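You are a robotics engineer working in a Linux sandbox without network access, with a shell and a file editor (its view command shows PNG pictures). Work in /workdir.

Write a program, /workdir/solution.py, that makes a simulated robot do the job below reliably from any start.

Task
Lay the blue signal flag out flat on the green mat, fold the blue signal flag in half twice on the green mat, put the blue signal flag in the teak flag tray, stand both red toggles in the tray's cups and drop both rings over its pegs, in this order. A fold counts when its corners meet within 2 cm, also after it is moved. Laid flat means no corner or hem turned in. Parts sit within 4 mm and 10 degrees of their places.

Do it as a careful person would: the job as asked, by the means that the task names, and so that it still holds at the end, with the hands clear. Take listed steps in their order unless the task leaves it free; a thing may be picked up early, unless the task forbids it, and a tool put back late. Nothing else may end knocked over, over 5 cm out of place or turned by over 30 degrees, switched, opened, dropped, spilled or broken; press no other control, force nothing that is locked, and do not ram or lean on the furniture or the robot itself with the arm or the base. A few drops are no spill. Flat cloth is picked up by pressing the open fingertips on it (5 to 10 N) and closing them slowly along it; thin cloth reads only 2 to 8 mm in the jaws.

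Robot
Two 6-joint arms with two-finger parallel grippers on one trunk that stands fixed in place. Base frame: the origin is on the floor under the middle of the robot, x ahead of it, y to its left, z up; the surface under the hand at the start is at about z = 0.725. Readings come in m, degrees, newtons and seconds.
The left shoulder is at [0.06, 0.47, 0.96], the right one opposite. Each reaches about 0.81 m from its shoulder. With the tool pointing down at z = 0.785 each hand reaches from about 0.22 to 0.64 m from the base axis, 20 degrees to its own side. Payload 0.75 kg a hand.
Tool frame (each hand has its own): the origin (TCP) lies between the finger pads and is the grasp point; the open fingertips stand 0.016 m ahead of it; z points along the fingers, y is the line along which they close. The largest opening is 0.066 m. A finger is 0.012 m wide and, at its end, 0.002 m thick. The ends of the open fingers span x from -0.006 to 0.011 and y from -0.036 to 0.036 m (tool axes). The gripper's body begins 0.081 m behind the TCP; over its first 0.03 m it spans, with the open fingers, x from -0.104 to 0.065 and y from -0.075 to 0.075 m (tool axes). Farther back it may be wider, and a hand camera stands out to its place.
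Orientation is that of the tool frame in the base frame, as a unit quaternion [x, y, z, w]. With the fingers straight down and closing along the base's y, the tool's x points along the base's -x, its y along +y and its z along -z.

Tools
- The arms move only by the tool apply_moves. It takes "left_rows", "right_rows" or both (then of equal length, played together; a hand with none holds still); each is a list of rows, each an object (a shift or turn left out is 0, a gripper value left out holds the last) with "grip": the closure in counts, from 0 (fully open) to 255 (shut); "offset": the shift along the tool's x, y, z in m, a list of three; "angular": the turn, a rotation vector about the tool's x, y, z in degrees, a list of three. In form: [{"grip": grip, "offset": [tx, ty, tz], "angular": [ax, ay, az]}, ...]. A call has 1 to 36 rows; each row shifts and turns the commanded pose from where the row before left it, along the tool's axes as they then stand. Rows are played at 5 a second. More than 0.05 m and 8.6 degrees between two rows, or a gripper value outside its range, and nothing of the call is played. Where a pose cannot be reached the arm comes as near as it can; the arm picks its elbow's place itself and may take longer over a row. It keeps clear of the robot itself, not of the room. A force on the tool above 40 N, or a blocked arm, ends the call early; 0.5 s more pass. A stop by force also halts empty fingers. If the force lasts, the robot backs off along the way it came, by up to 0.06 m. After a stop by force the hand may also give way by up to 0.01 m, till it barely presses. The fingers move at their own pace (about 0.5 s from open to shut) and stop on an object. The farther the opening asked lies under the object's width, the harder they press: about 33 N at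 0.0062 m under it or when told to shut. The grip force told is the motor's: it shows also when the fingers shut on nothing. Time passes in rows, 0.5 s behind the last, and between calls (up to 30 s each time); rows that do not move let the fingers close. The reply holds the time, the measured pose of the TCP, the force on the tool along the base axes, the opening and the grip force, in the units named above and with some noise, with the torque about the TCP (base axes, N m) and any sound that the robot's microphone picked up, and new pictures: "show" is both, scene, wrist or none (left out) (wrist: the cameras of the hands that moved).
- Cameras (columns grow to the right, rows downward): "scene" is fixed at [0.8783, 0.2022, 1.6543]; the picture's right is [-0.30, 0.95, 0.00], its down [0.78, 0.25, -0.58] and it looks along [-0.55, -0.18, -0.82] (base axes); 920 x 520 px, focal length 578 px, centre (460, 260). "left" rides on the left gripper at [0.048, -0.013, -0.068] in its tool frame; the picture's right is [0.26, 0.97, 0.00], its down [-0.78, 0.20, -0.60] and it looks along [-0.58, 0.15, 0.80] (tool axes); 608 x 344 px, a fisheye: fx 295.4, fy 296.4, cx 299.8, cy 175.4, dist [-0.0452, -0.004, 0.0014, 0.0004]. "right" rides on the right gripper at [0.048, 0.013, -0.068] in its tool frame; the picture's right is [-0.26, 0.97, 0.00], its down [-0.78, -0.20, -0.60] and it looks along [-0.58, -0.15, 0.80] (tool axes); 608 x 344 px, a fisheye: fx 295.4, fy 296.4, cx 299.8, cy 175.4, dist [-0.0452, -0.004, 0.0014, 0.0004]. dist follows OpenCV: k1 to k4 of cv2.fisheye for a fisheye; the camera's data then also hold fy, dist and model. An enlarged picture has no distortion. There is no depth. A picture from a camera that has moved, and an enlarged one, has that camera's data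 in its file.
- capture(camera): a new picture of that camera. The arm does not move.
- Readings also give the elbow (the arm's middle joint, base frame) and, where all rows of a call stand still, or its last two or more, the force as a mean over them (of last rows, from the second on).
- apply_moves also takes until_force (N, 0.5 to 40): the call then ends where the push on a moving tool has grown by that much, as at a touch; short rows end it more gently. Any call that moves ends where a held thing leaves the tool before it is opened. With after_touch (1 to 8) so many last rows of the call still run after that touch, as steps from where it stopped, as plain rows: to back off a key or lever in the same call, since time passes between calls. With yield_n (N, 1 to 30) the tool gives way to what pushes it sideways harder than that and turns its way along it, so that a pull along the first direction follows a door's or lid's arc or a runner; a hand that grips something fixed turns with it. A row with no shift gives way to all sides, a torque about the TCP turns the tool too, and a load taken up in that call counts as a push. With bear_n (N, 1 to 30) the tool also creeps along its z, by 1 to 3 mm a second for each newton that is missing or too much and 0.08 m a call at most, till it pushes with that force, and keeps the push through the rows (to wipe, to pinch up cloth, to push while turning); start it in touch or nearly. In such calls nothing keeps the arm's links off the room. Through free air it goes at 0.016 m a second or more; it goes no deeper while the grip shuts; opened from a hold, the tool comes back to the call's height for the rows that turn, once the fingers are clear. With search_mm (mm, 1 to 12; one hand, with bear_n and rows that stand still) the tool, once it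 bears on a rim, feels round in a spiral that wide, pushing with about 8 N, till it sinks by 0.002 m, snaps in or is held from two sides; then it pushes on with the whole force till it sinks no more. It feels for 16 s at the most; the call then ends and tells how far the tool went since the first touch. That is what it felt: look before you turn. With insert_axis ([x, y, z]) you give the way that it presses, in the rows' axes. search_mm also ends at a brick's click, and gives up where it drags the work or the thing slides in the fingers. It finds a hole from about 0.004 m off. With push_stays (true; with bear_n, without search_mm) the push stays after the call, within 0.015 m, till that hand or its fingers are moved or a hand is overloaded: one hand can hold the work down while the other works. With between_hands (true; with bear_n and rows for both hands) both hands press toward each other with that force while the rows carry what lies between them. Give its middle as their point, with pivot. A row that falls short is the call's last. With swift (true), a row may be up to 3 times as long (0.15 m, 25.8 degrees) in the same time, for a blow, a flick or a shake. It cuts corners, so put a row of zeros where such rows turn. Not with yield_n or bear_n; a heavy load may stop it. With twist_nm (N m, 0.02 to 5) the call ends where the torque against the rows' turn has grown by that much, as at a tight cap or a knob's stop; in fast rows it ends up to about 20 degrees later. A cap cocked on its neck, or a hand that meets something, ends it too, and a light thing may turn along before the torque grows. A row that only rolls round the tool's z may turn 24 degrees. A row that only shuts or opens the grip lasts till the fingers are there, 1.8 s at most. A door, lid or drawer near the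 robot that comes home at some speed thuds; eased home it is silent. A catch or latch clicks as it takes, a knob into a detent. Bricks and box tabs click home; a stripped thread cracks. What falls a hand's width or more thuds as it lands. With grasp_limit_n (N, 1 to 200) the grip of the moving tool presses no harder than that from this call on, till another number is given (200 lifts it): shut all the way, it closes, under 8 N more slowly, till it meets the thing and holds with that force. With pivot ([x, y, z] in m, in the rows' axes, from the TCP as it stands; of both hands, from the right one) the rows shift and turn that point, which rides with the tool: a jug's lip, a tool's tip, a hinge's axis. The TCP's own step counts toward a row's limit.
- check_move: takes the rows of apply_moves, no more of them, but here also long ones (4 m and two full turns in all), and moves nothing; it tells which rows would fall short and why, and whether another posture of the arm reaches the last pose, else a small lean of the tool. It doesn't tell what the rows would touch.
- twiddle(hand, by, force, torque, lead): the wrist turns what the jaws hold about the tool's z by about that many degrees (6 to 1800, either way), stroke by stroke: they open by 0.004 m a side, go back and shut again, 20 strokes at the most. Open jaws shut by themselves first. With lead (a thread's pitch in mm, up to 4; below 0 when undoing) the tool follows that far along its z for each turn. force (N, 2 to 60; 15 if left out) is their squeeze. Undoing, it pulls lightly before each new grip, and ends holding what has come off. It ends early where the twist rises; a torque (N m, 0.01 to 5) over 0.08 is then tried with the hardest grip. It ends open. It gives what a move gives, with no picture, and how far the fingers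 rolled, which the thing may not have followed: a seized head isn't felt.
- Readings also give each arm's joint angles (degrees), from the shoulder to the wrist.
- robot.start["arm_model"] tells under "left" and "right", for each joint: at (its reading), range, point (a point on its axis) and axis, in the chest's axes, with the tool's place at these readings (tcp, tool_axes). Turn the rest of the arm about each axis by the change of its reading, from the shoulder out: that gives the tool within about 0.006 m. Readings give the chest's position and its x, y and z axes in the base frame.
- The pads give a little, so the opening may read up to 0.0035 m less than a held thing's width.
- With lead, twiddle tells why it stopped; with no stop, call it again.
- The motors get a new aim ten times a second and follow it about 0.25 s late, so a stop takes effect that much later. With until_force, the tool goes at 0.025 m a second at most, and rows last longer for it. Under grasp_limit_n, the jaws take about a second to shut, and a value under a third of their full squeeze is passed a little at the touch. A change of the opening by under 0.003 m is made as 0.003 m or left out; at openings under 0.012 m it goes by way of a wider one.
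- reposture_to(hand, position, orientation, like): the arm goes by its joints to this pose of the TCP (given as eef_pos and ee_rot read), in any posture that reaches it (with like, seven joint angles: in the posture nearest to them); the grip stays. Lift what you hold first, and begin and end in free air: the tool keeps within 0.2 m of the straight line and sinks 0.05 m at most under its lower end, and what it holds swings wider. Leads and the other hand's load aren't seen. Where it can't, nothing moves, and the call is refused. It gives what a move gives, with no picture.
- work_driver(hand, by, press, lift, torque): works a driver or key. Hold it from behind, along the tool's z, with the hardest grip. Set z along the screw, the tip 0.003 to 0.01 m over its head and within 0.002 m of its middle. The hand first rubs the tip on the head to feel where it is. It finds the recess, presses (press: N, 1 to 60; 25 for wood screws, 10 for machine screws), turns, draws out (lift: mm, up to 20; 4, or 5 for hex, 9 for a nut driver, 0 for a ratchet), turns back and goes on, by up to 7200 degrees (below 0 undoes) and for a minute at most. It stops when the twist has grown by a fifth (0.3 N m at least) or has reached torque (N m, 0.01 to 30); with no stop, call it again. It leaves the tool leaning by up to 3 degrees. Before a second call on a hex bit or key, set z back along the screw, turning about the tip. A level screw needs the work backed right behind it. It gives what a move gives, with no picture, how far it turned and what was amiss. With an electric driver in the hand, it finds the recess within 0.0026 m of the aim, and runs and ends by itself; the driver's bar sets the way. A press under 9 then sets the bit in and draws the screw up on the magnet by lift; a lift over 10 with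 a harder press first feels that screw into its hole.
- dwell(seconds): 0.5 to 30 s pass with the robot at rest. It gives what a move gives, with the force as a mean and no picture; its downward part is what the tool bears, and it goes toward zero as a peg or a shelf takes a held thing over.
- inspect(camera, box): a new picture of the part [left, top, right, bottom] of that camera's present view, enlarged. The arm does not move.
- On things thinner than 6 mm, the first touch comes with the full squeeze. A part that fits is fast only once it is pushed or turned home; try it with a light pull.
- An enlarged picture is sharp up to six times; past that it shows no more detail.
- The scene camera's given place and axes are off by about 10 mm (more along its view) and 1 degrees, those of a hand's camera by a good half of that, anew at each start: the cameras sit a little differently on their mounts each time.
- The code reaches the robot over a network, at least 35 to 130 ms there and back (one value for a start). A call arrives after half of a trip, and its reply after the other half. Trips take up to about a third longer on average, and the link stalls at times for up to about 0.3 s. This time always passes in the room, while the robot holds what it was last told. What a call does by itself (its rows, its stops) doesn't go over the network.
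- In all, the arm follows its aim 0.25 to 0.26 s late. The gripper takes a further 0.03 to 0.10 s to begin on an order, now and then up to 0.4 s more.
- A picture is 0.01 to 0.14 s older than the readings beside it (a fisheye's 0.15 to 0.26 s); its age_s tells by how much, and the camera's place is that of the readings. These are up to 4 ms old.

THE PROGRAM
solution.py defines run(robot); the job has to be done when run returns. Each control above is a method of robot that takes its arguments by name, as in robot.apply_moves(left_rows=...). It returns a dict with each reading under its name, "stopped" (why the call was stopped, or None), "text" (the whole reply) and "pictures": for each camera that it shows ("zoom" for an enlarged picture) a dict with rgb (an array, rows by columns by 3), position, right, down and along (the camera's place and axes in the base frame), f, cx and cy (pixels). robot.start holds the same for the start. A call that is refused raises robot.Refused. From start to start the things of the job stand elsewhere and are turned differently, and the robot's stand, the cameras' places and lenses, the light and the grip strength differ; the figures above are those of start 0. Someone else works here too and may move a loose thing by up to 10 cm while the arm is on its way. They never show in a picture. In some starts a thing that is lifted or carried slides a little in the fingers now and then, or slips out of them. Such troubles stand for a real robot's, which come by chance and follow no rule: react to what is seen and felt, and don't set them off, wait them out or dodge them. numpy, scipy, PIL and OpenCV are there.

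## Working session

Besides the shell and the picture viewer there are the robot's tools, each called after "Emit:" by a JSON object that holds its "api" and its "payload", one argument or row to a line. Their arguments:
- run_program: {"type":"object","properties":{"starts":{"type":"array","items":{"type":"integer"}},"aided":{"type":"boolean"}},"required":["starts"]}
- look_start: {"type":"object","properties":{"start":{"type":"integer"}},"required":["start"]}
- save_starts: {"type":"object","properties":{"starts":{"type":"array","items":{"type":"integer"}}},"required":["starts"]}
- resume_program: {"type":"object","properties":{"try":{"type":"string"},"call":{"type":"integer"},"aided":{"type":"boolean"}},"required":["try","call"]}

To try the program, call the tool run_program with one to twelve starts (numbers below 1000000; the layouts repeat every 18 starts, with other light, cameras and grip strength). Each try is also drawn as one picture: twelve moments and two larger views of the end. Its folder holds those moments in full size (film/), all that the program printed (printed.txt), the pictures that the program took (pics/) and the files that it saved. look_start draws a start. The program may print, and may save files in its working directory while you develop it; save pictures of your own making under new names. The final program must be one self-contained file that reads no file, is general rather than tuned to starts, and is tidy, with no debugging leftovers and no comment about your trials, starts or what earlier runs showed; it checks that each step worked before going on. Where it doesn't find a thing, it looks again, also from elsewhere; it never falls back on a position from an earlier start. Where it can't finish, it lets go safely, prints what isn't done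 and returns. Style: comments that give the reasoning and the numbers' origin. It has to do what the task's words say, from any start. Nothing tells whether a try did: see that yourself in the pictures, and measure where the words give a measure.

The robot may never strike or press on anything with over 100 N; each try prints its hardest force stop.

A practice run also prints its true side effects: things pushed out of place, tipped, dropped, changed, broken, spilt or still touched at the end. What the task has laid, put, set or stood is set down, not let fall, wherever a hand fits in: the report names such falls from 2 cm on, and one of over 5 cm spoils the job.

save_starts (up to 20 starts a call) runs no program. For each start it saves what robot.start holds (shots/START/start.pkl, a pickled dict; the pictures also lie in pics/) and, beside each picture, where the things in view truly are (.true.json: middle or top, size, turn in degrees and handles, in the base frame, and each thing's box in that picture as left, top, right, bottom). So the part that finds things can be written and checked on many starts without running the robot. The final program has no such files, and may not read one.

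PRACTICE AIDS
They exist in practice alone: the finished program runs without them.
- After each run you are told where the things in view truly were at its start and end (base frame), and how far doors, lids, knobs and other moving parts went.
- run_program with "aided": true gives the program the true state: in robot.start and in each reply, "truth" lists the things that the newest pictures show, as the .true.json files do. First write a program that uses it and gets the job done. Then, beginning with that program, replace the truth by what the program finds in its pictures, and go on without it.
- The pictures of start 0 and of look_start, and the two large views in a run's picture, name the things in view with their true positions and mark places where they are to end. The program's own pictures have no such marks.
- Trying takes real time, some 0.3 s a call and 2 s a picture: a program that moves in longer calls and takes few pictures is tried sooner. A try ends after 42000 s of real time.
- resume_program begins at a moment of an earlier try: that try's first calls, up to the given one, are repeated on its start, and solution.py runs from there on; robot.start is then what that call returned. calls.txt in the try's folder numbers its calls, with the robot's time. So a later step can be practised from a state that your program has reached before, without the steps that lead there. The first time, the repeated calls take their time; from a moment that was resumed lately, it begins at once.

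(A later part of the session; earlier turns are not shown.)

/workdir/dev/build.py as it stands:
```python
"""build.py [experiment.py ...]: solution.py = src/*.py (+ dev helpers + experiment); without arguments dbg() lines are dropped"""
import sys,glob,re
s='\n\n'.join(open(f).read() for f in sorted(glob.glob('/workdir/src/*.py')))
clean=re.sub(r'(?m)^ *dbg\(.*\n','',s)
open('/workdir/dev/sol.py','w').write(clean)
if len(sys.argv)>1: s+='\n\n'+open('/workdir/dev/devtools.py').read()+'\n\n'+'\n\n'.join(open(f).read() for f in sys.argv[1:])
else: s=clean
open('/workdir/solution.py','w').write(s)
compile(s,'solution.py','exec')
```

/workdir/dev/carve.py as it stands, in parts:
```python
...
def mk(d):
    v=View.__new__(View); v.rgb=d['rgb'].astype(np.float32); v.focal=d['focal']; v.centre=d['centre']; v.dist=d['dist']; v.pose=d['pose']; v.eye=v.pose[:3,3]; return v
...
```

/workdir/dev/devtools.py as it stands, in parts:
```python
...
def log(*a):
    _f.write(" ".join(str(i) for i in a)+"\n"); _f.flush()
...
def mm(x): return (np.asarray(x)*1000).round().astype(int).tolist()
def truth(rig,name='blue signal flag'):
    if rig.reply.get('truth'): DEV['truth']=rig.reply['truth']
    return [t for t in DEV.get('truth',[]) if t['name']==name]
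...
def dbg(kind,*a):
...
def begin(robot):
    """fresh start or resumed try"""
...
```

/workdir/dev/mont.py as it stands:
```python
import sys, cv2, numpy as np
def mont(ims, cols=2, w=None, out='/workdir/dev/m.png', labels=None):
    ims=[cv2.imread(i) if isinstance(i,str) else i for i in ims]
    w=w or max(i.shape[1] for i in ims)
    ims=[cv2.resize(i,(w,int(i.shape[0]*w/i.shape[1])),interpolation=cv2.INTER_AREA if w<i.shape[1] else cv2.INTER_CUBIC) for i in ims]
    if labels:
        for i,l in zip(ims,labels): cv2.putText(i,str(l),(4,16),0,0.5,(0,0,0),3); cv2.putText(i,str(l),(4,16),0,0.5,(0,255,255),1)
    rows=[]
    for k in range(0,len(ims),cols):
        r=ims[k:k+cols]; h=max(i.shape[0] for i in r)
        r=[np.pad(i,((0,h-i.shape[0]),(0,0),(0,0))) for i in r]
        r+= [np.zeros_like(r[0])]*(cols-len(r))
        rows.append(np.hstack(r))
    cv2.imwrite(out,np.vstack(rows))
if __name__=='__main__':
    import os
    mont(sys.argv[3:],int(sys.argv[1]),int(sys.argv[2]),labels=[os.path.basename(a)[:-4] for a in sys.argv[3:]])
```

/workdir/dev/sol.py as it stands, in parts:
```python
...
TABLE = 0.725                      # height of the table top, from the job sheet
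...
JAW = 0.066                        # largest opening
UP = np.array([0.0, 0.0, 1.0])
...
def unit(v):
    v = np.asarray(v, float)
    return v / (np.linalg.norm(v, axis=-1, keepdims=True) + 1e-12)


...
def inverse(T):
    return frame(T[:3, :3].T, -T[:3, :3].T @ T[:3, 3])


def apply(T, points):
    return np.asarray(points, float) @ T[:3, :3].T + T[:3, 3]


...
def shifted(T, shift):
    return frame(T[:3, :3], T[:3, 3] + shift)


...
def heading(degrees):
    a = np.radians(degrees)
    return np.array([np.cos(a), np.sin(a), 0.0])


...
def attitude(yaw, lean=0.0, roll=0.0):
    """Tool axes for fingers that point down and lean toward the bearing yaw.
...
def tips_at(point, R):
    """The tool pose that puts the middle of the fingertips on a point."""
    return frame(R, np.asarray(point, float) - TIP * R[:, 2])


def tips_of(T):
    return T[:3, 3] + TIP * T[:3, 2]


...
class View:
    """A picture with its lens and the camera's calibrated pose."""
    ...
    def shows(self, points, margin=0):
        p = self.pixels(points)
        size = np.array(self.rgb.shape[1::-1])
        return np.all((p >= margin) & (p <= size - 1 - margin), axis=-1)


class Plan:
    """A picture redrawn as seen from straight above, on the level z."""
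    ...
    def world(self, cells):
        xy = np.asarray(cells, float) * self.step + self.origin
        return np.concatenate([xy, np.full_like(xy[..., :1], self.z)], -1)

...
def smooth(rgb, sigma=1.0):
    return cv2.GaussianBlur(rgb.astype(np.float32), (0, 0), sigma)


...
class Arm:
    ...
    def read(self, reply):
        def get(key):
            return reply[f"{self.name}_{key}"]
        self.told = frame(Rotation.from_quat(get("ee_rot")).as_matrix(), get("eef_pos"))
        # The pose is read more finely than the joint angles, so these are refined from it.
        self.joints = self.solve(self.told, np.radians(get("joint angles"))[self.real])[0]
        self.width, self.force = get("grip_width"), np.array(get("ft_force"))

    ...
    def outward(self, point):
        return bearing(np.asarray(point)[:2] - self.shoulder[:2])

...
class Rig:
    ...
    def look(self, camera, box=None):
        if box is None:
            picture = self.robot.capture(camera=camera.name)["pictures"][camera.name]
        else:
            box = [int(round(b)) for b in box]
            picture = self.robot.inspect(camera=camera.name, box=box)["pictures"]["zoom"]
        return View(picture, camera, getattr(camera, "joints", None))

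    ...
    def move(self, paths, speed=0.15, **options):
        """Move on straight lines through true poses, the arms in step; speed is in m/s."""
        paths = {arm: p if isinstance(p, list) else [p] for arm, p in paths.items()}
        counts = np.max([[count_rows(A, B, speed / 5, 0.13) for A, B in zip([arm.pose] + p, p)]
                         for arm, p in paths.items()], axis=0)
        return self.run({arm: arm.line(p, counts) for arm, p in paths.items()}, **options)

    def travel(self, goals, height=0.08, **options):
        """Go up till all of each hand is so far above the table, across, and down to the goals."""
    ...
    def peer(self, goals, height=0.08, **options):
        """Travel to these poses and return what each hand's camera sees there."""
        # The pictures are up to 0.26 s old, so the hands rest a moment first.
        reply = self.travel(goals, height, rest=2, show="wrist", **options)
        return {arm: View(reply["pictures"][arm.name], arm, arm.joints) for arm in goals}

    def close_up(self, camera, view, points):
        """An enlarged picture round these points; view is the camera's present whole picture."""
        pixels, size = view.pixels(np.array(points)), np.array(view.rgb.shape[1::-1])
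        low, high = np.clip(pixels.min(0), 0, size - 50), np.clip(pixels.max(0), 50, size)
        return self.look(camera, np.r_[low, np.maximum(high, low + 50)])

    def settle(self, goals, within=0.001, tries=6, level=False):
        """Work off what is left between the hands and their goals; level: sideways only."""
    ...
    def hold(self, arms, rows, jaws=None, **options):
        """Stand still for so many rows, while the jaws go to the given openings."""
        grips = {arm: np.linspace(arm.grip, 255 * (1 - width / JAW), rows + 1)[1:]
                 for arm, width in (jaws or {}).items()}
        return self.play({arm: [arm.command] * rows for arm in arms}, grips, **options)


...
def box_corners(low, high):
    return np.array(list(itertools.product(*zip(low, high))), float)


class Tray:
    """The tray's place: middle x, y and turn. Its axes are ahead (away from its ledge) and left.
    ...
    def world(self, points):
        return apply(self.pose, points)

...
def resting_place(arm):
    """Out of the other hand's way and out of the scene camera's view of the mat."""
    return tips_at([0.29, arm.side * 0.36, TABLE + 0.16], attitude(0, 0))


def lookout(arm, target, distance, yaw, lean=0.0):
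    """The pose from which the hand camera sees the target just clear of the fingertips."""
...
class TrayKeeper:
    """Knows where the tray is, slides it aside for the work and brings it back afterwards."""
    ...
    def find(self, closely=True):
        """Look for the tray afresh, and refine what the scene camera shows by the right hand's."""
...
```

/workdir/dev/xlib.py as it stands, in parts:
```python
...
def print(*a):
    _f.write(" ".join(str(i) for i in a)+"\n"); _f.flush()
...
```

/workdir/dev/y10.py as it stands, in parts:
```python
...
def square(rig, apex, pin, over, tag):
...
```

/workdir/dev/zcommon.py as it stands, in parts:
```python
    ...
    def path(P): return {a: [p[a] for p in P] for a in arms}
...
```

View /workdir/dev/m.png

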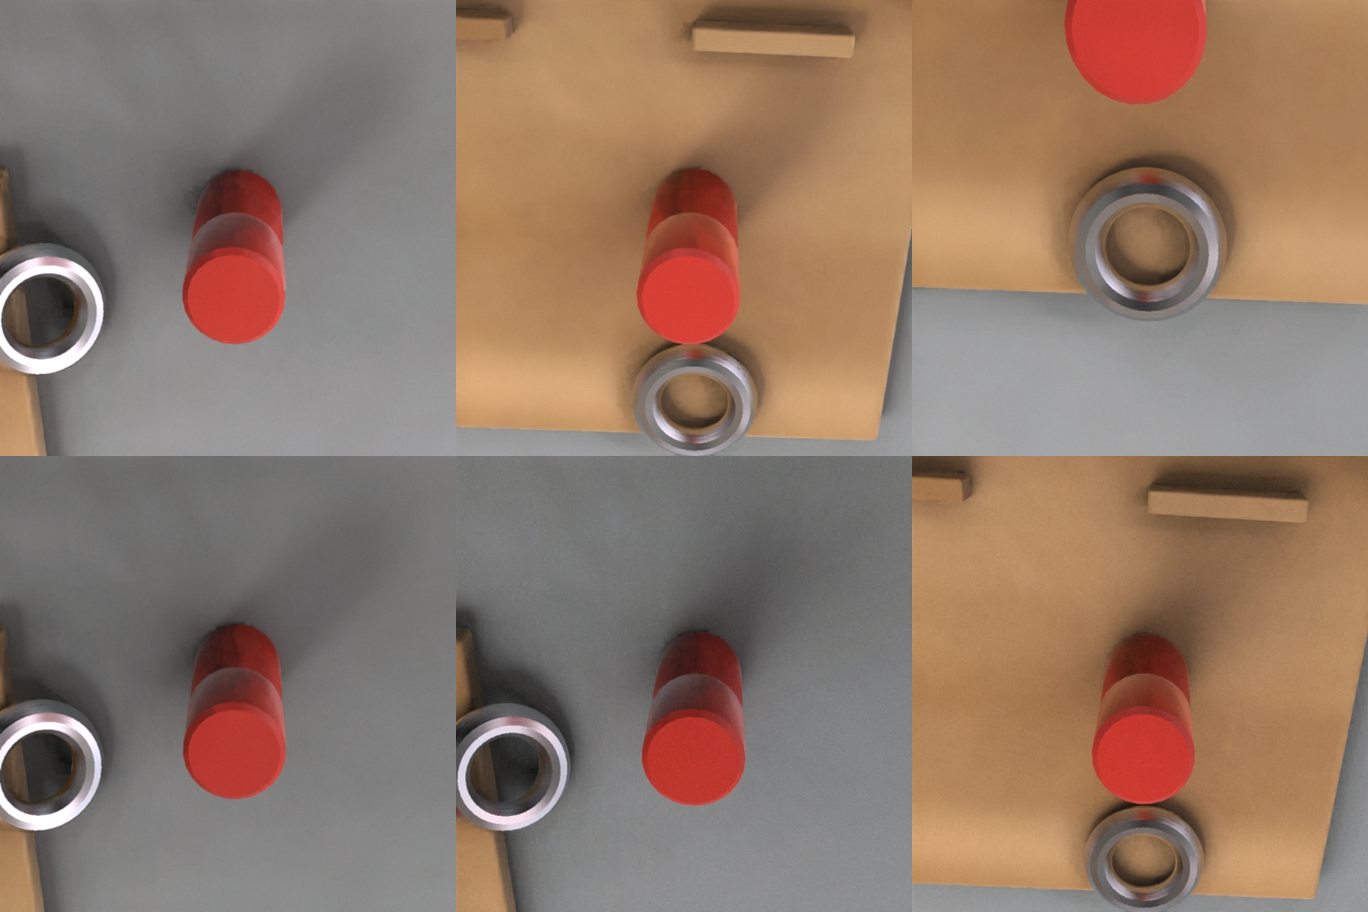

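```bash
cd /workdir; cat > dev/p1.py <<'E'
@guarded
def run(robot):
    rig,mat=begin(robot); arm=rig.left
    r=rig.travel({a: resting_place(a) for a in rig.arms},rest=2,show='wrist')
    dbg('keep',rig,'rest',View(r['pictures']['left'],arm,arm.joints))
    sv=rig.look(rig.scene); dbg('keep',rig,'scene',sv); log('eye',mm(sv.eye))
    parts=truth(rig,'flag toggle')+truth(rig,'halyard ring')
    for y in (0.38,-0.4):
        dbg('keep',rig,'zone',rig.close_up(rig.scene,sv,[[x,y+d,TABLE] for x in (0.2,0.6) for d in (-0.22,0.22)]))
    for p in parts:
        c=np.array(p['centre'])+np.r_[DEV['off'],0]; out=arm.outward(c)
        v=rig.peer({arm:lookout(arm,c,0.19,out,0)},jaws={arm:JAW})[arm]; dbg('keep',rig,'look',v)
        dbg('keep',rig,'lookz',rig.close_up(arm,v,c+box_corners([-0.03]*3,[0.03]*3)))
    # hold one flat ring and one standing toggle, and look at them in the hand
    for p in [q for q in parts if q['name']=='flag toggle' and q['tilt']<5][:1]+[q for q in parts if q['name']=='halyard ring' and q['tilt']<5 and q['centre'][2]<0.73][:1]:
        ring=p['name']=='halyard ring'; c=np.array(p['centre'])+np.r_[DEV['off'],0]; o=0.044 if ring else 0.034
        R=attitude(90 if ring else 0); G=tips_at(c+UP*(-0.0025 if ring else 0.008)-R[:,0]*0.0025,R)
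        v=rig.peer({arm:shifted(G,UP*0.04)},jaws={arm:o})[arm]; dbg('keep',rig,'hover',v)
        dbg('keep',rig,'hoverz',rig.close_up(arm,v,c+box_corners([-0.022]*3,[0.022]*3)))
        rig.move({arm:shifted(G,UP*0.012)},0.08,free=False); rig.settle({arm:shifted(G,UP*0.012)},0.001,2,True)
        rig.move({arm:G},0.04,free=False); log('down',mm(tips_of(arm.pose)-tips_of(G)),arm.force)
        rig.hold([arm],3,jaws={arm:0}); log('w',arm.width,rig.reply['t'])
        r=rig.move({arm:shifted(G,UP*0.04)},0.1,rest=2,show='wrist'); v=View(r['pictures']['left'],arm,arm.joints); dbg('keep',rig,'held',v)
        dbg('keep',rig,'heldz',rig.close_up(arm,v,apply(arm.pose,box_corners([-0.02,-0.02,-0.005],[0.025,0.02,0.05]))))
        q=min(truth(rig,p['name']),key=lambda t:np.linalg.norm(np.array(t['centre'])-tips_of(arm.pose))); log('inhand',mm(apply(inverse(arm.pose),np.array(q['centre'])+np.r_[DEV['off'],0])),q['tilt'],arm.width)
        rig.move({arm:G},0.05,free=False); rig.hold([arm],2,jaws={arm:o})
    arm=rig.right; keeper=TrayKeeper(rig); tray=keeper.find()
    for s in (Tray.CUPS[0],Tray.PEGS[0]):
        T=tips_at(tray.world(s*[1,1,0]+[0.02,0,0.085]),attitude(tray.yaw))
        v=rig.peer({arm:T},jaws={arm:0.025})[arm]; dbg('keep',rig,'socket',v)
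        dbg('keep',rig,'socketz',rig.close_up(arm,v,tray.world(s+box_corners([-0.025,-0.025,0],[0.025,0.025,0]))))
    log('end',rig.reply['t'])
E
python3 dev/build.py dev/p1.py && python3 dev/lint.py
```

```text
(no output)
```

Emit:
{"api": "run_program", "payload": {
  "starts": [216,217,218,219,220,221,222,223,224,228,230,232],
  "aided": true
}}

```text
start 216: the program ran to its end; ended at 27 s after 29 calls; force stops 0; side effects: none; picture: runs/040_start216/film.png
truly, at the start (base frame, m): blue signal flag middle [0.416, 0.02, 0.732], its own corners [[0.277, 0.141, 0.725], [0.268, -0.113, 0.736], [0.568, -0.105, 0.725], [0.572, 0.09, 0.727]], 63% lying open; green mat top [0.415, 0.005, 0.725], turned -90.0 degrees; teak flag tray inside top [0.408, -0.359, 0.731], turned -66.0 degrees; teak flag tray middle [0.385, -0.369, 0.741], turned -66.0 degrees; flag toggle middle [0.268, 0.445, 0.747], turned 27.0 degrees; halyard ring middle [0.282, 0.4, 0.735], turned -65.0 degrees; flag toggle middle [0.329, 0.341, 0.756], turned -42.0 degrees; halyard ring middle [0.374, 0.336, 0.737], turned -177.0 degrees; toggle board middle [0.314, 0.325, 0.733], turned -98.0 degrees
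truly, at the end (base frame, m): blue signal flag middle [0.416, 0.02, 0.732], its own corners [[0.277, 0.141, 0.725], [0.268, -0.113, 0.736], [0.568, -0.105, 0.725], [0.572, 0.09, 0.727]], 63% lying open; green mat top [0.415, 0.005, 0.725], turned -90.0 degrees; teak flag tray inside top [0.408, -0.359, 0.731], turned -66.0 degrees; teak flag tray middle [0.385, -0.369, 0.741], turned -66.0 degrees; flag toggle middle [0.276, 0.445, 0.747], turned 27.0 degrees; halyard ring middle [0.282, 0.4, 0.735], turned -65.0 degrees; flag toggle middle [0.329, 0.341, 0.756], turned -42.0 degrees; halyard ring middle [0.374, 0.336, 0.737], turned -177.0 degrees; toggle board middle [0.314, 0.325, 0.733], turned -98.0 degrees

start 217: the program ran to its end; ended at 32 s after 29 calls; force stops 0; side effects: none; picture: runs/040_start217/film.png
truly, at the start (base frame, m): blue signal flag middle [0.466, -0.03, 0.732], its own corners [[0.327, 0.091, 0.725], [0.318, -0.163, 0.736], [0.618, -0.155, 0.725], [0.622, 0.04, 0.727]], 63% lying open; green mat top [0.465, -0.045, 0.725], turned -90.0 degrees; teak flag tray inside top [0.512, -0.373, 0.731], turned -96.0 degrees; teak flag tray middle [0.487, -0.371, 0.741], turned -96.0 degrees; flag toggle middle [0.302, 0.32, 0.734], turned 84.0 degrees; halyard ring middle [0.382, 0.382, 0.728], turned -20.0 degrees; flag toggle middle [0.498, 0.3, 0.734], turned -92.0 degrees; halyard ring middle [0.351, 0.215, 0.737], turned 100.0 degrees; toggle board middle [0.394, 0.277, 0.733], turned -94.0 degrees
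truly, at the end (base frame, m): blue signal flag middle [0.466, -0.03, 0.732], its own corners [[0.327, 0.091, 0.725], [0.318, -0.163, 0.736], [0.618, -0.155, 0.725], [0.622, 0.04, 0.727]], 63% lying open; green mat top [0.465, -0.045, 0.725], turned -90.0 degrees; teak flag tray inside top [0.512, -0.373, 0.731], turned -96.0 degrees; teak flag tray middle [0.487, -0.371, 0.741], turned -96.0 degrees; flag toggle middle [0.302, 0.32, 0.734], turned 84.0 degrees; halyard ring middle [0.385, 0.382, 0.728], turned -17.0 degrees; flag toggle middle [0.498, 0.3, 0.734], turned -92.0 degrees; halyard ring middle [0.351, 0.215, 0.737], turned 100.0 degrees; toggle board middle [0.394, 0.277, 0.733], turned -94.0 degrees

start 218: the program ran to its end; ended at 38 s after 38 calls; force stops 1, the hardest at 51 N; side effects: none; picture: runs/040_start218/film.png
truly, at the start (base frame, m): blue signal flag middle [0.416, 0.07, 0.732], its own corners [[0.277, 0.191, 0.725], [0.268, -0.063, 0.736], [0.568, -0.055, 0.725], [0.572, 0.14, 0.727]], 63% lying open; green mat top [0.415, 0.055, 0.725], turned -90.0 degrees; teak flag tray inside top [0.47, -0.278, 0.731], turned -106.0 degrees; teak flag tray middle [0.446, -0.271, 0.741], turned -106.0 degrees; flag toggle middle [0.272, 0.475, 0.747], turned -56.0 degrees; halyard ring middle [0.261, 0.421, 0.728], turned -168.0 degrees; flag toggle middle [0.381, 0.326, 0.756], turned -105.0 degrees; halyard ring middle [0.289, 0.363, 0.737], turned -153.0 degrees; toggle board middle [0.35, 0.385, 0.733], turned -90.0 degrees
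truly, at the end (base frame, m): blue signal flag middle [0.416, 0.07, 0.732], its own corners [[0.277, 0.191, 0.725], [0.268, -0.063, 0.736], [0.568, -0.055, 0.725], [0.572, 0.14, 0.727]], 63% lying open; green mat top [0.415, 0.055, 0.725], turned -90.0 degrees; teak flag tray inside top [0.47, -0.278, 0.731], turned -106.0 degrees; teak flag tray middle [0.446, -0.271, 0.741], turned -106.0 degrees; flag toggle middle [0.272, 0.476, 0.747], turned -57.0 degrees; flag toggle middle [0.385, 0.319, 0.756], turned -108.0 degrees; halyard ring middle [0.298, 0.36, 0.737], turned -156.0 degrees; toggle board middle [0.363, 0.377, 0.733], turned -95.0 degrees

start 219: the program ran to its end; ended at 38 s after 39 calls; force stops 0; side effects: none; picture: runs/040_start219/film.png
truly, at the start (base frame, m): blue signal flag middle [0.416, -0.03, 0.732], its own corners [[0.277, 0.091, 0.725], [0.268, -0.163, 0.736], [0.568, -0.155, 0.725], [0.572, 0.04, 0.727]], 63% lying open; green mat top [0.415, -0.045, 0.725], turned -90.0 degrees; teak flag tray inside top [0.394, -0.436, 0.731], turned -101.0 degrees; teak flag tray middle [0.369, -0.431, 0.741], turned -101.0 degrees; flag toggle middle [0.297, 0.31, 0.734], turned -86.0 degrees; halyard ring middle [0.353, 0.386, 0.728], turned -95.0 degrees; flag toggle middle [0.429, 0.309, 0.756], turned 125.0 degrees; halyard ring middle [0.327, 0.241, 0.737], turned 90.0 degrees; toggle board middle [0.389, 0.27, 0.733], turned -91.0 degrees
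truly, at the end (base frame, m): blue signal flag middle [0.416, -0.03, 0.732], its own corners [[0.277, 0.091, 0.725], [0.268, -0.163, 0.736], [0.568, -0.155, 0.725], [0.572, 0.04, 0.727]], 63% lying open; green mat top [0.415, -0.045, 0.725], turned -90.0 degrees; teak flag tray inside top [0.394, -0.436, 0.731], turned -101.0 degrees; teak flag tray middle [0.369, -0.431, 0.741], turned -101.0 degrees; flag toggle middle [0.297, 0.31, 0.734], turned -86.0 degrees; halyard ring middle [0.355, 0.386, 0.728], turned -96.0 degrees; flag toggle middle [0.429, 0.308, 0.756], turned 124.0 degrees; halyard ring middle [0.327, 0.241, 0.737], turned 90.0 degrees; toggle board middle [0.389, 0.27, 0.733], turned -91.0 degrees

start 220: the program ran to its end; ended at 43 s after 39 calls; force stops 0; side effects: none; picture: runs/040_start220/film.png
truly, at the start (base frame, m): blue signal flag middle [0.416, -0.03, 0.732], its own corners [[0.277, 0.091, 0.725], [0.268, -0.163, 0.736], [0.568, -0.155, 0.725], [0.572, 0.04, 0.727]], 63% lying open; green mat top [0.415, -0.045, 0.725], turned -90.0 degrees; teak flag tray inside top [0.422, -0.342, 0.731], turned -88.0 degrees; teak flag tray middle [0.397, -0.343, 0.741], turned -88.0 degrees; flag toggle middle [0.364, 0.338, 0.756], turned -177.0 degrees; halyard ring middle [0.373, 0.386, 0.728], turned -152.0 degrees; flag toggle middle [0.33, 0.276, 0.756], turned 63.0 degrees; halyard ring middle [0.31, 0.213, 0.737], turned 137.0 degrees; toggle board middle [0.345, 0.278, 0.733], turned -84.0 degrees
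truly, at the end (base frame, m): blue signal flag middle [0.416, -0.03, 0.732], its own corners [[0.277, 0.091, 0.725], [0.268, -0.163, 0.736], [0.568, -0.155, 0.725], [0.572, 0.04, 0.727]], 63% lying open; green mat top [0.415, -0.045, 0.725], turned -90.0 degrees; teak flag tray inside top [0.422, -0.342, 0.731], turned -88.0 degrees; teak flag tray middle [0.397, -0.343, 0.741], turned -88.0 degrees; flag toggle middle [0.367, 0.338, 0.756], turned -175.0 degrees; halyard ring middle [0.377, 0.384, 0.728], turned -152.0 degrees; flag toggle middle [0.33, 0.276, 0.756], turned 63.0 degrees; halyard ring middle [0.31, 0.213, 0.737], turned 137.0 degrees; toggle board middle [0.345, 0.278, 0.733], turned -84.0 degrees

start 221: the program ran to its end; ended at 41 s after 40 calls; force stops 1, the hardest at 47 N; side effects: none; picture: runs/040_start221/film.png
truly, at the start (base frame, m): blue signal flag middle [0.416, -0.03, 0.732], its own corners [[0.277, 0.091, 0.725], [0.268, -0.163, 0.736], [0.568, -0.155, 0.725], [0.572, 0.04, 0.727]], 63% lying open; green mat top [0.415, -0.045, 0.725], turned -90.0 degrees; teak flag tray inside top [0.41, -0.312, 0.731], turned -85.0 degrees; teak flag tray middle [0.385, -0.314, 0.741], turned -85.0 degrees; flag toggle middle [0.276, 0.396, 0.747], turned 141.0 degrees; halyard ring middle [0.334, 0.378, 0.728], turned -102.0 degrees; flag toggle middle [0.368, 0.281, 0.756], turned 175.0 degrees; halyard ring middle [0.416, 0.356, 0.734], turned -18.0 degrees; toggle board middle [0.35, 0.285, 0.733], turned -90.0 degrees
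truly, at the end (base frame, m): blue signal flag middle [0.416, -0.03, 0.732], its own corners [[0.277, 0.091, 0.725], [0.268, -0.163, 0.736], [0.568, -0.155, 0.725], [0.572, 0.04, 0.727]], 63% lying open; green mat top [0.415, -0.045, 0.725], turned -90.0 degrees; teak flag tray inside top [0.41, -0.312, 0.731], turned -85.0 degrees; teak flag tray middle [0.385, -0.314, 0.741], turned -85.0 degrees; flag toggle middle [0.258, 0.398, 0.734], turned 84.0 degrees; halyard ring middle [0.327, 0.382, 0.728], turned -105.0 degrees; flag toggle middle [0.368, 0.281, 0.756], turned 175.0 degrees; halyard ring middle [0.416, 0.356, 0.734], turned -18.0 degrees; toggle board middle [0.35, 0.285, 0.733], turned -90.0 degrees

start 222: the program ran to its end; ended at 29 s after 28 calls; force stops 0; side effects: none; picture: runs/040_start222/film.png
truly, at the start (base frame, m): blue signal flag middle [0.416, -0.03, 0.732], its own corners [[0.277, 0.091, 0.725], [0.268, -0.163, 0.736], [0.568, -0.155, 0.725], [0.572, 0.04, 0.727]], 63% lying open; green mat top [0.415, -0.045, 0.725], turned -90.0 degrees; teak flag tray inside top [0.438, -0.355, 0.731], turned -107.0 degrees; teak flag tray middle [0.414, -0.348, 0.741], turned -107.0 degrees; flag toggle middle [0.255, 0.336, 0.734], turned 96.0 degrees; halyard ring middle [0.384, 0.367, 0.728], turned 154.0 degrees; flag toggle middle [0.446, 0.286, 0.734], turned 96.0 degrees; halyard ring middle [0.39, 0.223, 0.737], turned 133.0 degrees; toggle board middle [0.35, 0.285, 0.733], turned -90.0 degrees
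truly, at the end (base frame, m): blue signal flag middle [0.416, -0.03, 0.732], its own corners [[0.277, 0.091, 0.725], [0.268, -0.163, 0.736], [0.568, -0.155, 0.725], [0.572, 0.04, 0.727]], 63% lying open; green mat top [0.415, -0.045, 0.725], turned -90.0 degrees; teak flag tray inside top [0.438, -0.355, 0.731], turned -107.0 degrees; teak flag tray middle [0.414, -0.348, 0.741], turned -107.0 degrees; flag toggle middle [0.255, 0.336, 0.734], turned 96.0 degrees; halyard ring middle [0.39, 0.365, 0.728], turned 155.0 degrees; flag toggle middle [0.446, 0.286, 0.734], turned 96.0 degrees; halyard ring middle [0.39, 0.223, 0.737], turned 133.0 degrees; toggle board middle [0.35, 0.285, 0.733], turned -90.0 degrees

start 223: the program ran to its end; ended at 43 s after 38 calls; force stops 0; side effects: none; picture: runs/040_start223/film.png
truly, at the start (base frame, m): blue signal flag middle [0.416, 0.07, 0.733], its own corners [[0.277, 0.192, 0.725], [0.267, -0.061, 0.735], [0.565, -0.05, 0.743], [0.572, 0.14, 0.727]], 62% lying open; green mat top [0.415, 0.055, 0.725], turned -90.0 degrees; teak flag tray inside top [0.468, -0.207, 0.731], turned -70.0 degrees; teak flag tray middle [0.445, -0.216, 0.741], turned -70.0 degrees; flag toggle middle [0.323, 0.516, 0.747], turned -12.0 degrees; halyard ring middle [0.268, 0.481, 0.728], turned -68.0 degrees; flag toggle middle [0.355, 0.326, 0.756], turned 142.0 degrees; halyard ring middle [0.403, 0.383, 0.737], turned -159.0 degrees; toggle board middle [0.352, 0.358, 0.733], turned -88.0 degrees
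truly, at the end (base frame, m): blue signal flag middle [0.416, 0.07, 0.733], its own corners [[0.277, 0.192, 0.725], [0.267, -0.061, 0.735], [0.565, -0.05, 0.743], [0.572, 0.14, 0.727]], 62% lying open; green mat top [0.415, 0.055, 0.725], turned -90.0 degrees; teak flag tray inside top [0.468, -0.207, 0.731], turned -70.0 degrees; teak flag tray middle [0.445, -0.216, 0.741], turned -70.0 degrees; flag toggle middle [0.32, 0.513, 0.747], turned -11.0 degrees; halyard ring middle [0.271, 0.481, 0.728], turned -71.0 degrees; flag toggle middle [0.355, 0.326, 0.756], turned 142.0 degrees; halyard ring middle [0.403, 0.383, 0.737], turned -159.0 degrees; toggle board middle [0.352, 0.358, 0.733], turned -88.0 degrees

start 224: the program ran to its end; ended at 44 s after 40 calls; force stops 0; side effects: none; picture: runs/040_start224/film.png
truly, at the start (base frame, m): blue signal flag middle [0.416, -0.03, 0.732], its own corners [[0.277, 0.091, 0.725], [0.268, -0.163, 0.736], [0.568, -0.155, 0.725], [0.572, 0.04, 0.727]], 63% lying open; green mat top [0.415, -0.045, 0.725], turned -90.0 degrees; teak flag tray inside top [0.459, -0.347, 0.731], turned -100.0 degrees; teak flag tray middle [0.434, -0.343, 0.741], turned -100.0 degrees; flag toggle middle [0.34, 0.346, 0.756], turned -167.0 degrees; halyard ring middle [0.254, 0.368, 0.728], turned -29.0 degrees; flag toggle middle [0.36, 0.224, 0.756], turned -50.0 degrees; halyard ring middle [0.286, 0.218, 0.735], turned -90.0 degrees; toggle board middle [0.35, 0.285, 0.733], turned -90.0 degrees
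truly, at the end (base frame, m): blue signal flag middle [0.416, -0.03, 0.732], its own corners [[0.277, 0.091, 0.725], [0.268, -0.163, 0.736], [0.568, -0.155, 0.725], [0.572, 0.04, 0.727]], 63% lying open; green mat top [0.415, -0.045, 0.725], turned -90.0 degrees; teak flag tray inside top [0.459, -0.347, 0.731], turned -100.0 degrees; teak flag tray middle [0.434, -0.343, 0.741], turned -100.0 degrees; flag toggle middle [0.343, 0.346, 0.756], turned -168.0 degrees; halyard ring middle [0.258, 0.368, 0.728], turned -29.0 degrees; flag toggle middle [0.36, 0.224, 0.756], turned -50.0 degrees; halyard ring middle [0.286, 0.218, 0.735], turned -90.0 degrees; toggle board middle [0.35, 0.285, 0.733], turned -90.0 degrees

start 228: the program ran to its end; ended at 41 s after 38 calls; force stops 0; side effects: none; picture: runs/040_start228/film.png
truly, at the start (base frame, m): blue signal flag middle [0.416, 0.12, 0.732], its own corners [[0.277, 0.241, 0.725], [0.268, -0.013, 0.736], [0.568, -0.005, 0.725], [0.572, 0.19, 0.727]], 63% lying open; green mat top [0.415, 0.105, 0.725], turned -90.0 degrees; teak flag tray inside top [0.432, -0.278, 0.731], turned -93.0 degrees; teak flag tray middle [0.407, -0.277, 0.741], turned -93.0 degrees; flag toggle middle [0.259, 0.498, 0.747], turned 37.0 degrees; halyard ring middle [0.362, 0.527, 0.728], turned -75.0 degrees; flag toggle middle [0.326, 0.372, 0.756], turned 173.0 degrees; halyard ring middle [0.32, 0.439, 0.737], turned 144.0 degrees; toggle board middle [0.35, 0.435, 0.733], turned -90.0 degrees
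truly, at the end (base frame, m): blue signal flag middle [0.416, 0.12, 0.732], its own corners [[0.277, 0.241, 0.725], [0.268, -0.013, 0.736], [0.568, -0.005, 0.725], [0.572, 0.19, 0.727]], 63% lying open; green mat top [0.415, 0.105, 0.725], turned -90.0 degrees; teak flag tray inside top [0.432, -0.278, 0.731], turned -93.0 degrees; teak flag tray middle [0.407, -0.277, 0.741], turned -93.0 degrees; flag toggle middle [0.258, 0.499, 0.747], turned 36.0 degrees; halyard ring middle [0.365, 0.527, 0.728], turned -76.0 degrees; flag toggle middle [0.326, 0.372, 0.756], turned 173.0 degrees; halyard ring middle [0.32, 0.439, 0.737], turned 144.0 degrees; toggle board middle [0.35, 0.435, 0.733], turned -90.0 degrees

start 230: the program ran to its end; ended at 43 s after 38 calls; force stops 0; side effects: none; picture: runs/040_start230/film.png
truly, at the start (base frame, m): blue signal flag middle [0.466, -0.08, 0.732], its own corners [[0.327, 0.041, 0.725], [0.318, -0.213, 0.736], [0.618, -0.205, 0.725], [0.622, -0.01, 0.727]], 63% lying open; green mat top [0.465, -0.095, 0.725], turned -90.0 degrees; teak flag tray inside top [0.493, -0.411, 0.731], turned -72.0 degrees; teak flag tray middle [0.469, -0.418, 0.741], turned -72.0 degrees; flag toggle middle [0.437, 0.36, 0.747], turned -60.0 degrees; halyard ring middle [0.351, 0.316, 0.728], turned 21.0 degrees; flag toggle middle [0.305, 0.219, 0.734], turned 82.0 degrees; halyard ring middle [0.39, 0.246, 0.741], turned 167.0 degrees; toggle board middle [0.4, 0.235, 0.733], turned -90.0 degrees
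truly, at the end (base frame, m): blue signal flag middle [0.466, -0.08, 0.732], its own corners [[0.327, 0.041, 0.725], [0.318, -0.213, 0.736], [0.618, -0.205, 0.725], [0.622, -0.01, 0.727]], 63% lying open; green mat top [0.465, -0.095, 0.725], turned -90.0 degrees; teak flag tray inside top [0.493, -0.411, 0.731], turned -72.0 degrees; teak flag tray middle [0.469, -0.418, 0.741], turned -72.0 degrees; flag toggle middle [0.439, 0.36, 0.747], turned -61.0 degrees; halyard ring middle [0.354, 0.317, 0.728], turned 17.0 degrees; flag toggle middle [0.305, 0.219, 0.734], turned 82.0 degrees; halyard ring middle [0.39, 0.246, 0.741], turned 167.0 degrees; toggle board middle [0.4, 0.235, 0.733], turned -90.0 degrees

start 232: the program ran to its end; ended at 28 s after 28 calls; force stops 0; side effects: none; picture: runs/040_start232/film.png
truly, at the start (base frame, m): blue signal flag middle [0.416, 0.12, 0.732], its own corners [[0.277, 0.241, 0.725], [0.268, -0.013, 0.736], [0.568, -0.005, 0.725], [0.572, 0.19, 0.727]], 63% lying open; green mat top [0.415, 0.105, 0.725], turned -90.0 degrees; teak flag tray inside top [0.39, -0.242, 0.731], turned -84.0 degrees; teak flag tray middle [0.365, -0.245, 0.741], turned -84.0 degrees; flag toggle middle [0.323, 0.539, 0.747], turned 119.0 degrees; halyard ring middle [0.299, 0.465, 0.742], turned 133.0 degrees; flag toggle middle [0.326, 0.34, 0.734], turned 2.0 degrees; halyard ring middle [0.318, 0.403, 0.744], turned -90.0 degrees; toggle board middle [0.35, 0.435, 0.733], turned -90.0 degrees
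truly, at the end (base frame, m): blue signal flag middle [0.416, 0.12, 0.732], its own corners [[0.277, 0.241, 0.725], [0.268, -0.013, 0.736], [0.568, -0.005, 0.725], [0.572, 0.19, 0.727]], 63% lying open; green mat top [0.415, 0.105, 0.725], turned -90.0 degrees; teak flag tray inside top [0.39, -0.242, 0.731], turned -84.0 degrees; teak flag tray middle [0.365, -0.245, 0.741], turned -84.0 degrees; flag toggle middle [0.323, 0.538, 0.747], turned 120.0 degrees; halyard ring middle [0.299, 0.465, 0.742], turned 133.0 degrees; flag toggle middle [0.326, 0.34, 0.734], turned 2.0 degrees; halyard ring middle [0.318, 0.403, 0.744], turned -90.0 degrees; toggle board middle [0.35, 0.435, 0.733], turned -90.0 degrees
```

```bash
cd /workdir; for s in 216 217 218 219 220 221 222 223 224 228 230 232; do echo "== $s: $(cat runs/040_start$s/log.txt | tr '\n' '|' | cut -c1-420)"; done; grep -n -i "stop" runs/040_start218/calls.txt runs/040_start221/calls.txt | cut -c1-260; python3 dev/mont.py 4 340 runs/040_start2{16,17,18,19,20,21,22,23,24,28,30,32}/s03_*.jpg
```

```text
== 216: eye [930, -242, 1598]|down [-7, -3, -5] [-1.3 -0.7  1.7]|w 0.0164 16.5|inhand [-5, -1, 17] 1 0.0164|   V tray t23 [391, -369] 24.2 err [1, -1] 0.2|end 26.4|
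== 217: eye [976, -436, 1548]|down [0, -1, 1] [ 0.5 -0.1  2. ]|w 0.0286 21.8|inhand [2, -1, 14] 0 0.0283|   V tray t28 [482, -369] -5.5 err [-1, 0] 0.5|end 31.7|
== 218: eye [988, 73, 1524]|down [1, -1, 0] [1.4 0.6 2.2]|w 0.0165 16.8|inhand [3, 1, 23] 1 0.0165|down [4, 0, 7] [-8.   3.3 36.6]|   STOP 28.4 stopped in row 3 (left hand): the force on the tool passed its limit a|w 0.0057 28.4|inhand [-48, 41, 53] 0 0.006|   V tray t35 [448, -267] -15.2 err [1, 2] 0.8|end 38.0|
== 219: eye [775, -621, 1646]|down [2, -2, 0] [ 1.4 -0.1  2.4]|w 0.0167 16.8|inhand [5, 0, 23] 1 0.0167|down [0, -1, 1] [-3.   0.7  2.1]|w 0.0285 29.3|inhand [1, -2, 14] 0 0.0285|   V tray t35 [358, -431] -11.2 err [-3, 0] -0.2|end 38.1|
== 220: eye [851, 335, 1620]|down [-1, -2, 1] [ 0.7 -0.2  1.4]|w 0.0168 18.8|inhand [2, 0, 25] 1 0.0168|down [-1, 0, 0] [-0.7  1.1  1.9]|w 0.029 33.2|inhand [2, -1, 13] 1 0.029|   V tray t40 [404, -342] 2.3 err [-2, 1] 0.3|end 43.2|
== 221: eye [733, -500, 1593]|down [-7, 1, -5] [ 1.7 -0.9  3. ]|w 0.0162 17.4|inhand [-4, -1, 18] 0 0.0162|down [-3, -1, -1] [-0.3  3.3  7.8]|w 0.0281 31.7|inhand [2, 0, 12] 1 0.0281|   STOP 36.0 stopped in row 2 (left hand): the force on the tool passed its limit a|   V tray t38 [387, -314] 4.6 err [-2, 0] -0.4|end 41.3|
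== 222: eye [823, -475, 1608]|down [-2, 0, 2] [-1.4  1.1  2.1]|w 0.0285 19.7|inhand [2, 1, 15] 1 0.0285|   V tray t25 [409, -347] -17.5 err [-5, 2] -0.5|end 28.8|
== 223: eye [806, 411, 1602]|down [3, 0, 4] [1.4 0.4 2. ]|w 0.0164 17.9|inhand [5, -1, 28] 1 0.0164|down [3, 0, 1] [-1.6 -1.   2.9]|w 0.0284 31.4|inhand [3, 1, 14] 1 0.0284|   V tray t39 [441, -218] 19.9 err [-5, 1] -0.1|end 42.4|
== 224: eye [930, 79, 1647]|down [-2, -3, 0] [ 1.6 -0.4  3.2]|w 0.0165 18.7|inhand [0, 0, 22] 0 0.0165|down [-1, 1, 0] [-4.8  5.6 11.6]|w 0.0288 33.7|inhand [3, -2, 13] 0 0.0288|   V tray t40 [438, -341] -9.3 err [-1, 2] 0.7|end 43.8|
== 228: eye [962, 463, 1507]|down [0, -2, 1] [ 0.3 -0.2  2.8]|w 0.0166 17.5|inhand [3, 1, 24] 1 0.0166|down [0, -1, 0] [-0.2  0.1  2.1]|w 0.028 30.8|inhand [1, -4, 12] 1 0.028|   V tray t37 [407, -272] -2.4 err [2, 2] 0.6|end 40.8|
== 230: eye [1003, -611, 1442]|down [0, 0, 1] [0.3 0.  2.6]|w 0.0166 16.8|inhand [2, 0, 23] 1 0.0166|down [0, 0, 1] [1.2 0.2 1.7]|w 0.0283 32.1|inhand [3, -3, 14] 1 0.0283|   V tray t40 [468, -416] 18.3 err [0, 0] 0.3|end 43.2|
== 232: eye [1091, 153, 1417]|down [-2, 1, 0] [1.3 0.4 3. ]|w 0.0166 17.5|inhand [0, 1, 23] 1 0.0166|   V tray t24 [370, -239] 6.8 err [1, 2] 0.8|end 28.0|
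```

View /workdir/dev/m.png

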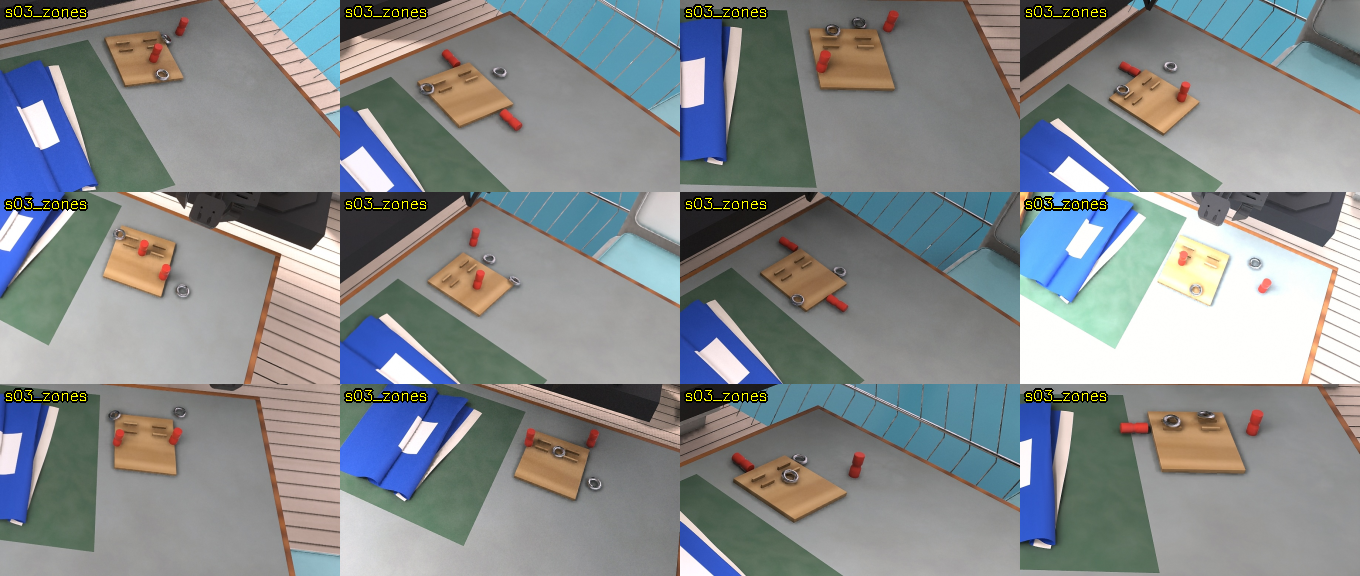

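```bash
cd /workdir; cat > src/47_part_sight.py <<'E'
# ---------------------------------------------------------------- seeing toggles and rings

def circles(centres, axes, profile, count):
    """Points of circles (radius, height) round many axes: their places, and directions outward."""
    axes = axes[:, None, None]
    first = unit(np.cross(axes, [0.3, 0.5, 0.8]))
    angle = np.arange(count)[:, None] * 2 * np.pi / count
    outward = np.cos(angle) * first + np.sin(angle) * np.cross(axes, first)
    radius, height = np.array(profile).T[..., None, None]
    return centres[:, None, None] + radius * outward + height * axes, outward


def climb(score, start, spread, rounds=8, count=240):
    """The numbers with the best score, by sampling ever more narrowly round the best eighth."""
    chance, mean, cover = np.random.default_rng(0), np.array(start, float), np.diag(np.square(spread))
    for _ in range(rounds):
        x = chance.multivariate_normal(mean, cover, count)
        best = x[np.argsort(-score(x))[:count // 8]]
        mean, cover = best.mean(0), 0.75 * np.cov(best.T) + 0.25 * cover
    return mean


def slopes(rgb, sigma):
    """The relative change of each colour over one sigma, along columns and rows."""
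    level = np.log(smooth(rgb, sigma) + 0.3 * rgb.mean() + 1)
    return np.stack(np.gradient(level, axis=(1, 0)), -1) * sigma


class Part:
    """A toggle or a ring: a turned body with its middle and its axis, which points upward."""

    def __init__(self, centre, axis=UP):
        self.centre, self.axis = np.array(centre, float), unit(axis) * (1 if axis[2] >= 0 else -1)
        self.tilt = np.degrees(np.arccos(min(self.axis[2], 1)))

    def points(self, count=24):
        return circles(self.centre[None], self.axis[None], self.PROFILE, count)[0].reshape(-1, 3)

    def frame_points(self, margin):
        return self.centre + box_corners([-1] * 3, [1] * 3) * (np.ptp(self.points(), axis=0) / 2 + margin)


class Ring(Part):
    NAME, WIDTH, HALF = "ring", 0.030, 0.0035
    # The edges of its octagonal section, from outside over the top, and their mean normals.
    FACING = np.radians([-67.5, -22.5, 22.5, 67.5, 112.5, 157.5, 202.5])
    PROFILE = [0.0115, 0.0] + 0.0038 * np.c_[np.cos(FACING), np.sin(FACING)]

    @staticmethod
    def candidates(view, middle, half):
        """Places where edges run round a middle on all sides, the likeliest first."""
        plan = Plan(view, middle, half, TABLE + 0.009)
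        change = slopes(plan.rgb, 0.9)
        grey = plan.rgb.min(2) > 0.35 * plan.rgb.max(2)
        x, y = np.mgrid[-17:18, -17:18][::-1]
        sectors = []
        for angle in range(0, 360, 45):
            way = heading(angle)[:2]
            across, along = (np.linalg.norm(change @ w, axis=-1) for w in (way, way[::-1] * [-1, 1]))
            kernel = (np.abs(np.hypot(x, y) - 12) < 4.5) & (x * way[0] + y * way[1] > 0.92 * np.hypot(x, y))
            edge = (np.sqrt(across) - 0.7 * np.sqrt(along)) * grey
            sectors.append(cv2.filter2D(edge.astype(np.float32), -1, kernel / kernel.sum()))
        score = np.sort(sectors, axis=0)[:5].mean(0) * view.shows(plan.points, 4)
        peaks = np.argwhere((score == ndimage.maximum_filter(score, 21)) & (score > 0.02))
        peaks = peaks[np.argsort(-score[tuple(peaks.T)])[:6]]
        return [(score[tuple(p)], Ring(plan.world(p[::-1]))) for p in peaks]
E
python3 dev/build.py dev/p1.py; cat > dev/tp.py <<'E'
import sys,glob,pickle,time; sys.path.insert(0,'/workdir/dev')
from carve import *
from mont import mont
np.set_printoptions(suppress=True,linewidth=200,precision=3)
def mm(x): return (np.asarray(x)*1000).round().astype(int).tolist()
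def load(run,tags):
    for d in sorted(glob.glob(f'/workdir/runs/{run}_start*')):
        for tag,v,T,off in pickle.load(open(d+'/views.pkl','rb')):
            if tag in tags: yield int(d.split('start')[-1]),tag,mk(v),v,T,np.r_[off,0]
def things(T,name,off): return [(np.array(t['centre'])+off,t) for t in T if t['name']==name]
E
cat > /tmp/a.py <<'E'
exec(open('/workdir/dev/tp.py').read())
for s,tag,v,d,T,off in load('040',('zone','rest')):
    R=things(T,'halyard ring',off); t=time.time()
    y=0.38 if v.shows(np.array([0.4,0.38,TABLE])) else -0.4
    c=Ring.candidates(v,(0.41,y),np.array([0.19,0.22]))
    print(s,tag,y,*[f"{sc:.3f}{'*%d'%(e*1000) if (e:=min(np.linalg.norm((r.centre-p)[:2]) for p,_ in R))<0.02 else ''}" for sc,r in c],f'{time.time()-t:.1f}s')
E
python3 /tmp/a.py
```

```text
216 rest 0.38 0.209*2 0.144*1 0.090 0.087 0.078 0.072 0.4s
216 zone 0.38 0.194*6 0.107*4 0.083 0.080 0.075 0.067 0.3s
216 zone -0.4 0.068 0.055 0.053 0.052 0.051 0.051 0.3s
217 rest 0.38 0.151*4 0.123*4 0.087 0.083 0.081 0.072 0.4s
217 zone 0.38 0.194*6 0.165*2 0.065 0.055 0.055 0.054 0.3s
217 zone -0.4 0.054 0.040 0.039 0.038 0.037 0.037 0.4s
218 rest 0.38 0.216*5 0.156*2 0.098 0.083 0.073 0.072 0.4s
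218 zone 0.38 0.194*8 0.174*2 0.083 0.075 0.069 0.068 0.4s
218 zone -0.4 0.085 0.055 0.055 0.053 0.049 0.049 0.4s
219 rest 0.38 0.188*5 0.153*1 0.084 0.075 0.071 0.068 0.4s
219 zone 0.38 0.190*2 0.190*5 0.104 0.068 0.059 0.056 0.4s
219 zone -0.4 0.057 0.055 0.049 0.044 0.042 0.040 0.3s
220 rest 0.38 0.162*1 0.149*4 0.065 0.065 0.062 0.058 0.4s
220 zone 0.38 0.163*2 0.148*2 0.066 0.065 0.064 0.064 0.4s
220 zone -0.4 0.065 0.050 0.048 0.048 0.046 0.045 0.4s
221 rest 0.38 0.177*1 0.119*2 0.097 0.065 0.064 0.063*16 0.4s
221 zone 0.38 0.171*4 0.105*0 0.076 0.064 0.064 0.060 0.4s
221 zone -0.4 0.053 0.049 0.049 0.047 0.046 0.043 0.4s
222 rest 0.38 0.149*2 0.074 0.069 0.067 0.066 0.064 0.4s
222 zone 0.38 0.193*4 0.187*4 0.069 0.062 0.058 0.056 0.4s
222 zone -0.4 0.062 0.045 0.042 0.042 0.042 0.041 0.4s
223 rest 0.38 0.201*1 0.170*4 0.091 0.084 0.082 0.069 0.4s
223 zone 0.38 0.163*4 0.158*2 0.092 0.088 0.072 0.068 0.3s
223 zone -0.4 0.062 0.058 0.058 0.054 0.050 0.048 0.4s
224 rest 0.38 0.143*0 0.122*4 0.084 0.065 0.062 0.058 0.4s
224 zone 0.38 0.148*3 0.140*2 0.065 0.060 0.058 0.052 0.4s
224 zone -0.4 0.067 0.039 0.037 0.037 0.034 0.034 0.4s
228 rest 0.38 0.271*3 0.084 0.082 0.082 0.082 0.076 0.4s
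228 zone 0.38 0.216*1 0.204*8 0.079 0.077 0.071 0.066 0.4s
228 zone -0.4 0.058 0.050 0.049 0.049 0.048 0.048 0.3s
230 rest 0.38 0.114*7 0.085 0.082 0.077 0.076 0.075 0.4s
230 zone 0.38 0.197*15 0.188*3 0.086 0.079 0.075 0.061 0.4s
230 zone -0.4 0.075 0.063 0.058 0.057 0.052 0.051 0.3s
232 rest 0.38 0.231*5 0.223*3 0.094 0.085 0.076 0.076 0.4s
232 zone 0.38 0.196*19 0.108*16 0.077 0.075 0.074 0.070 0.4s
232 zone -0.4 0.076 0.075 0.058 0.057 0.055 0.054 0.3s
```

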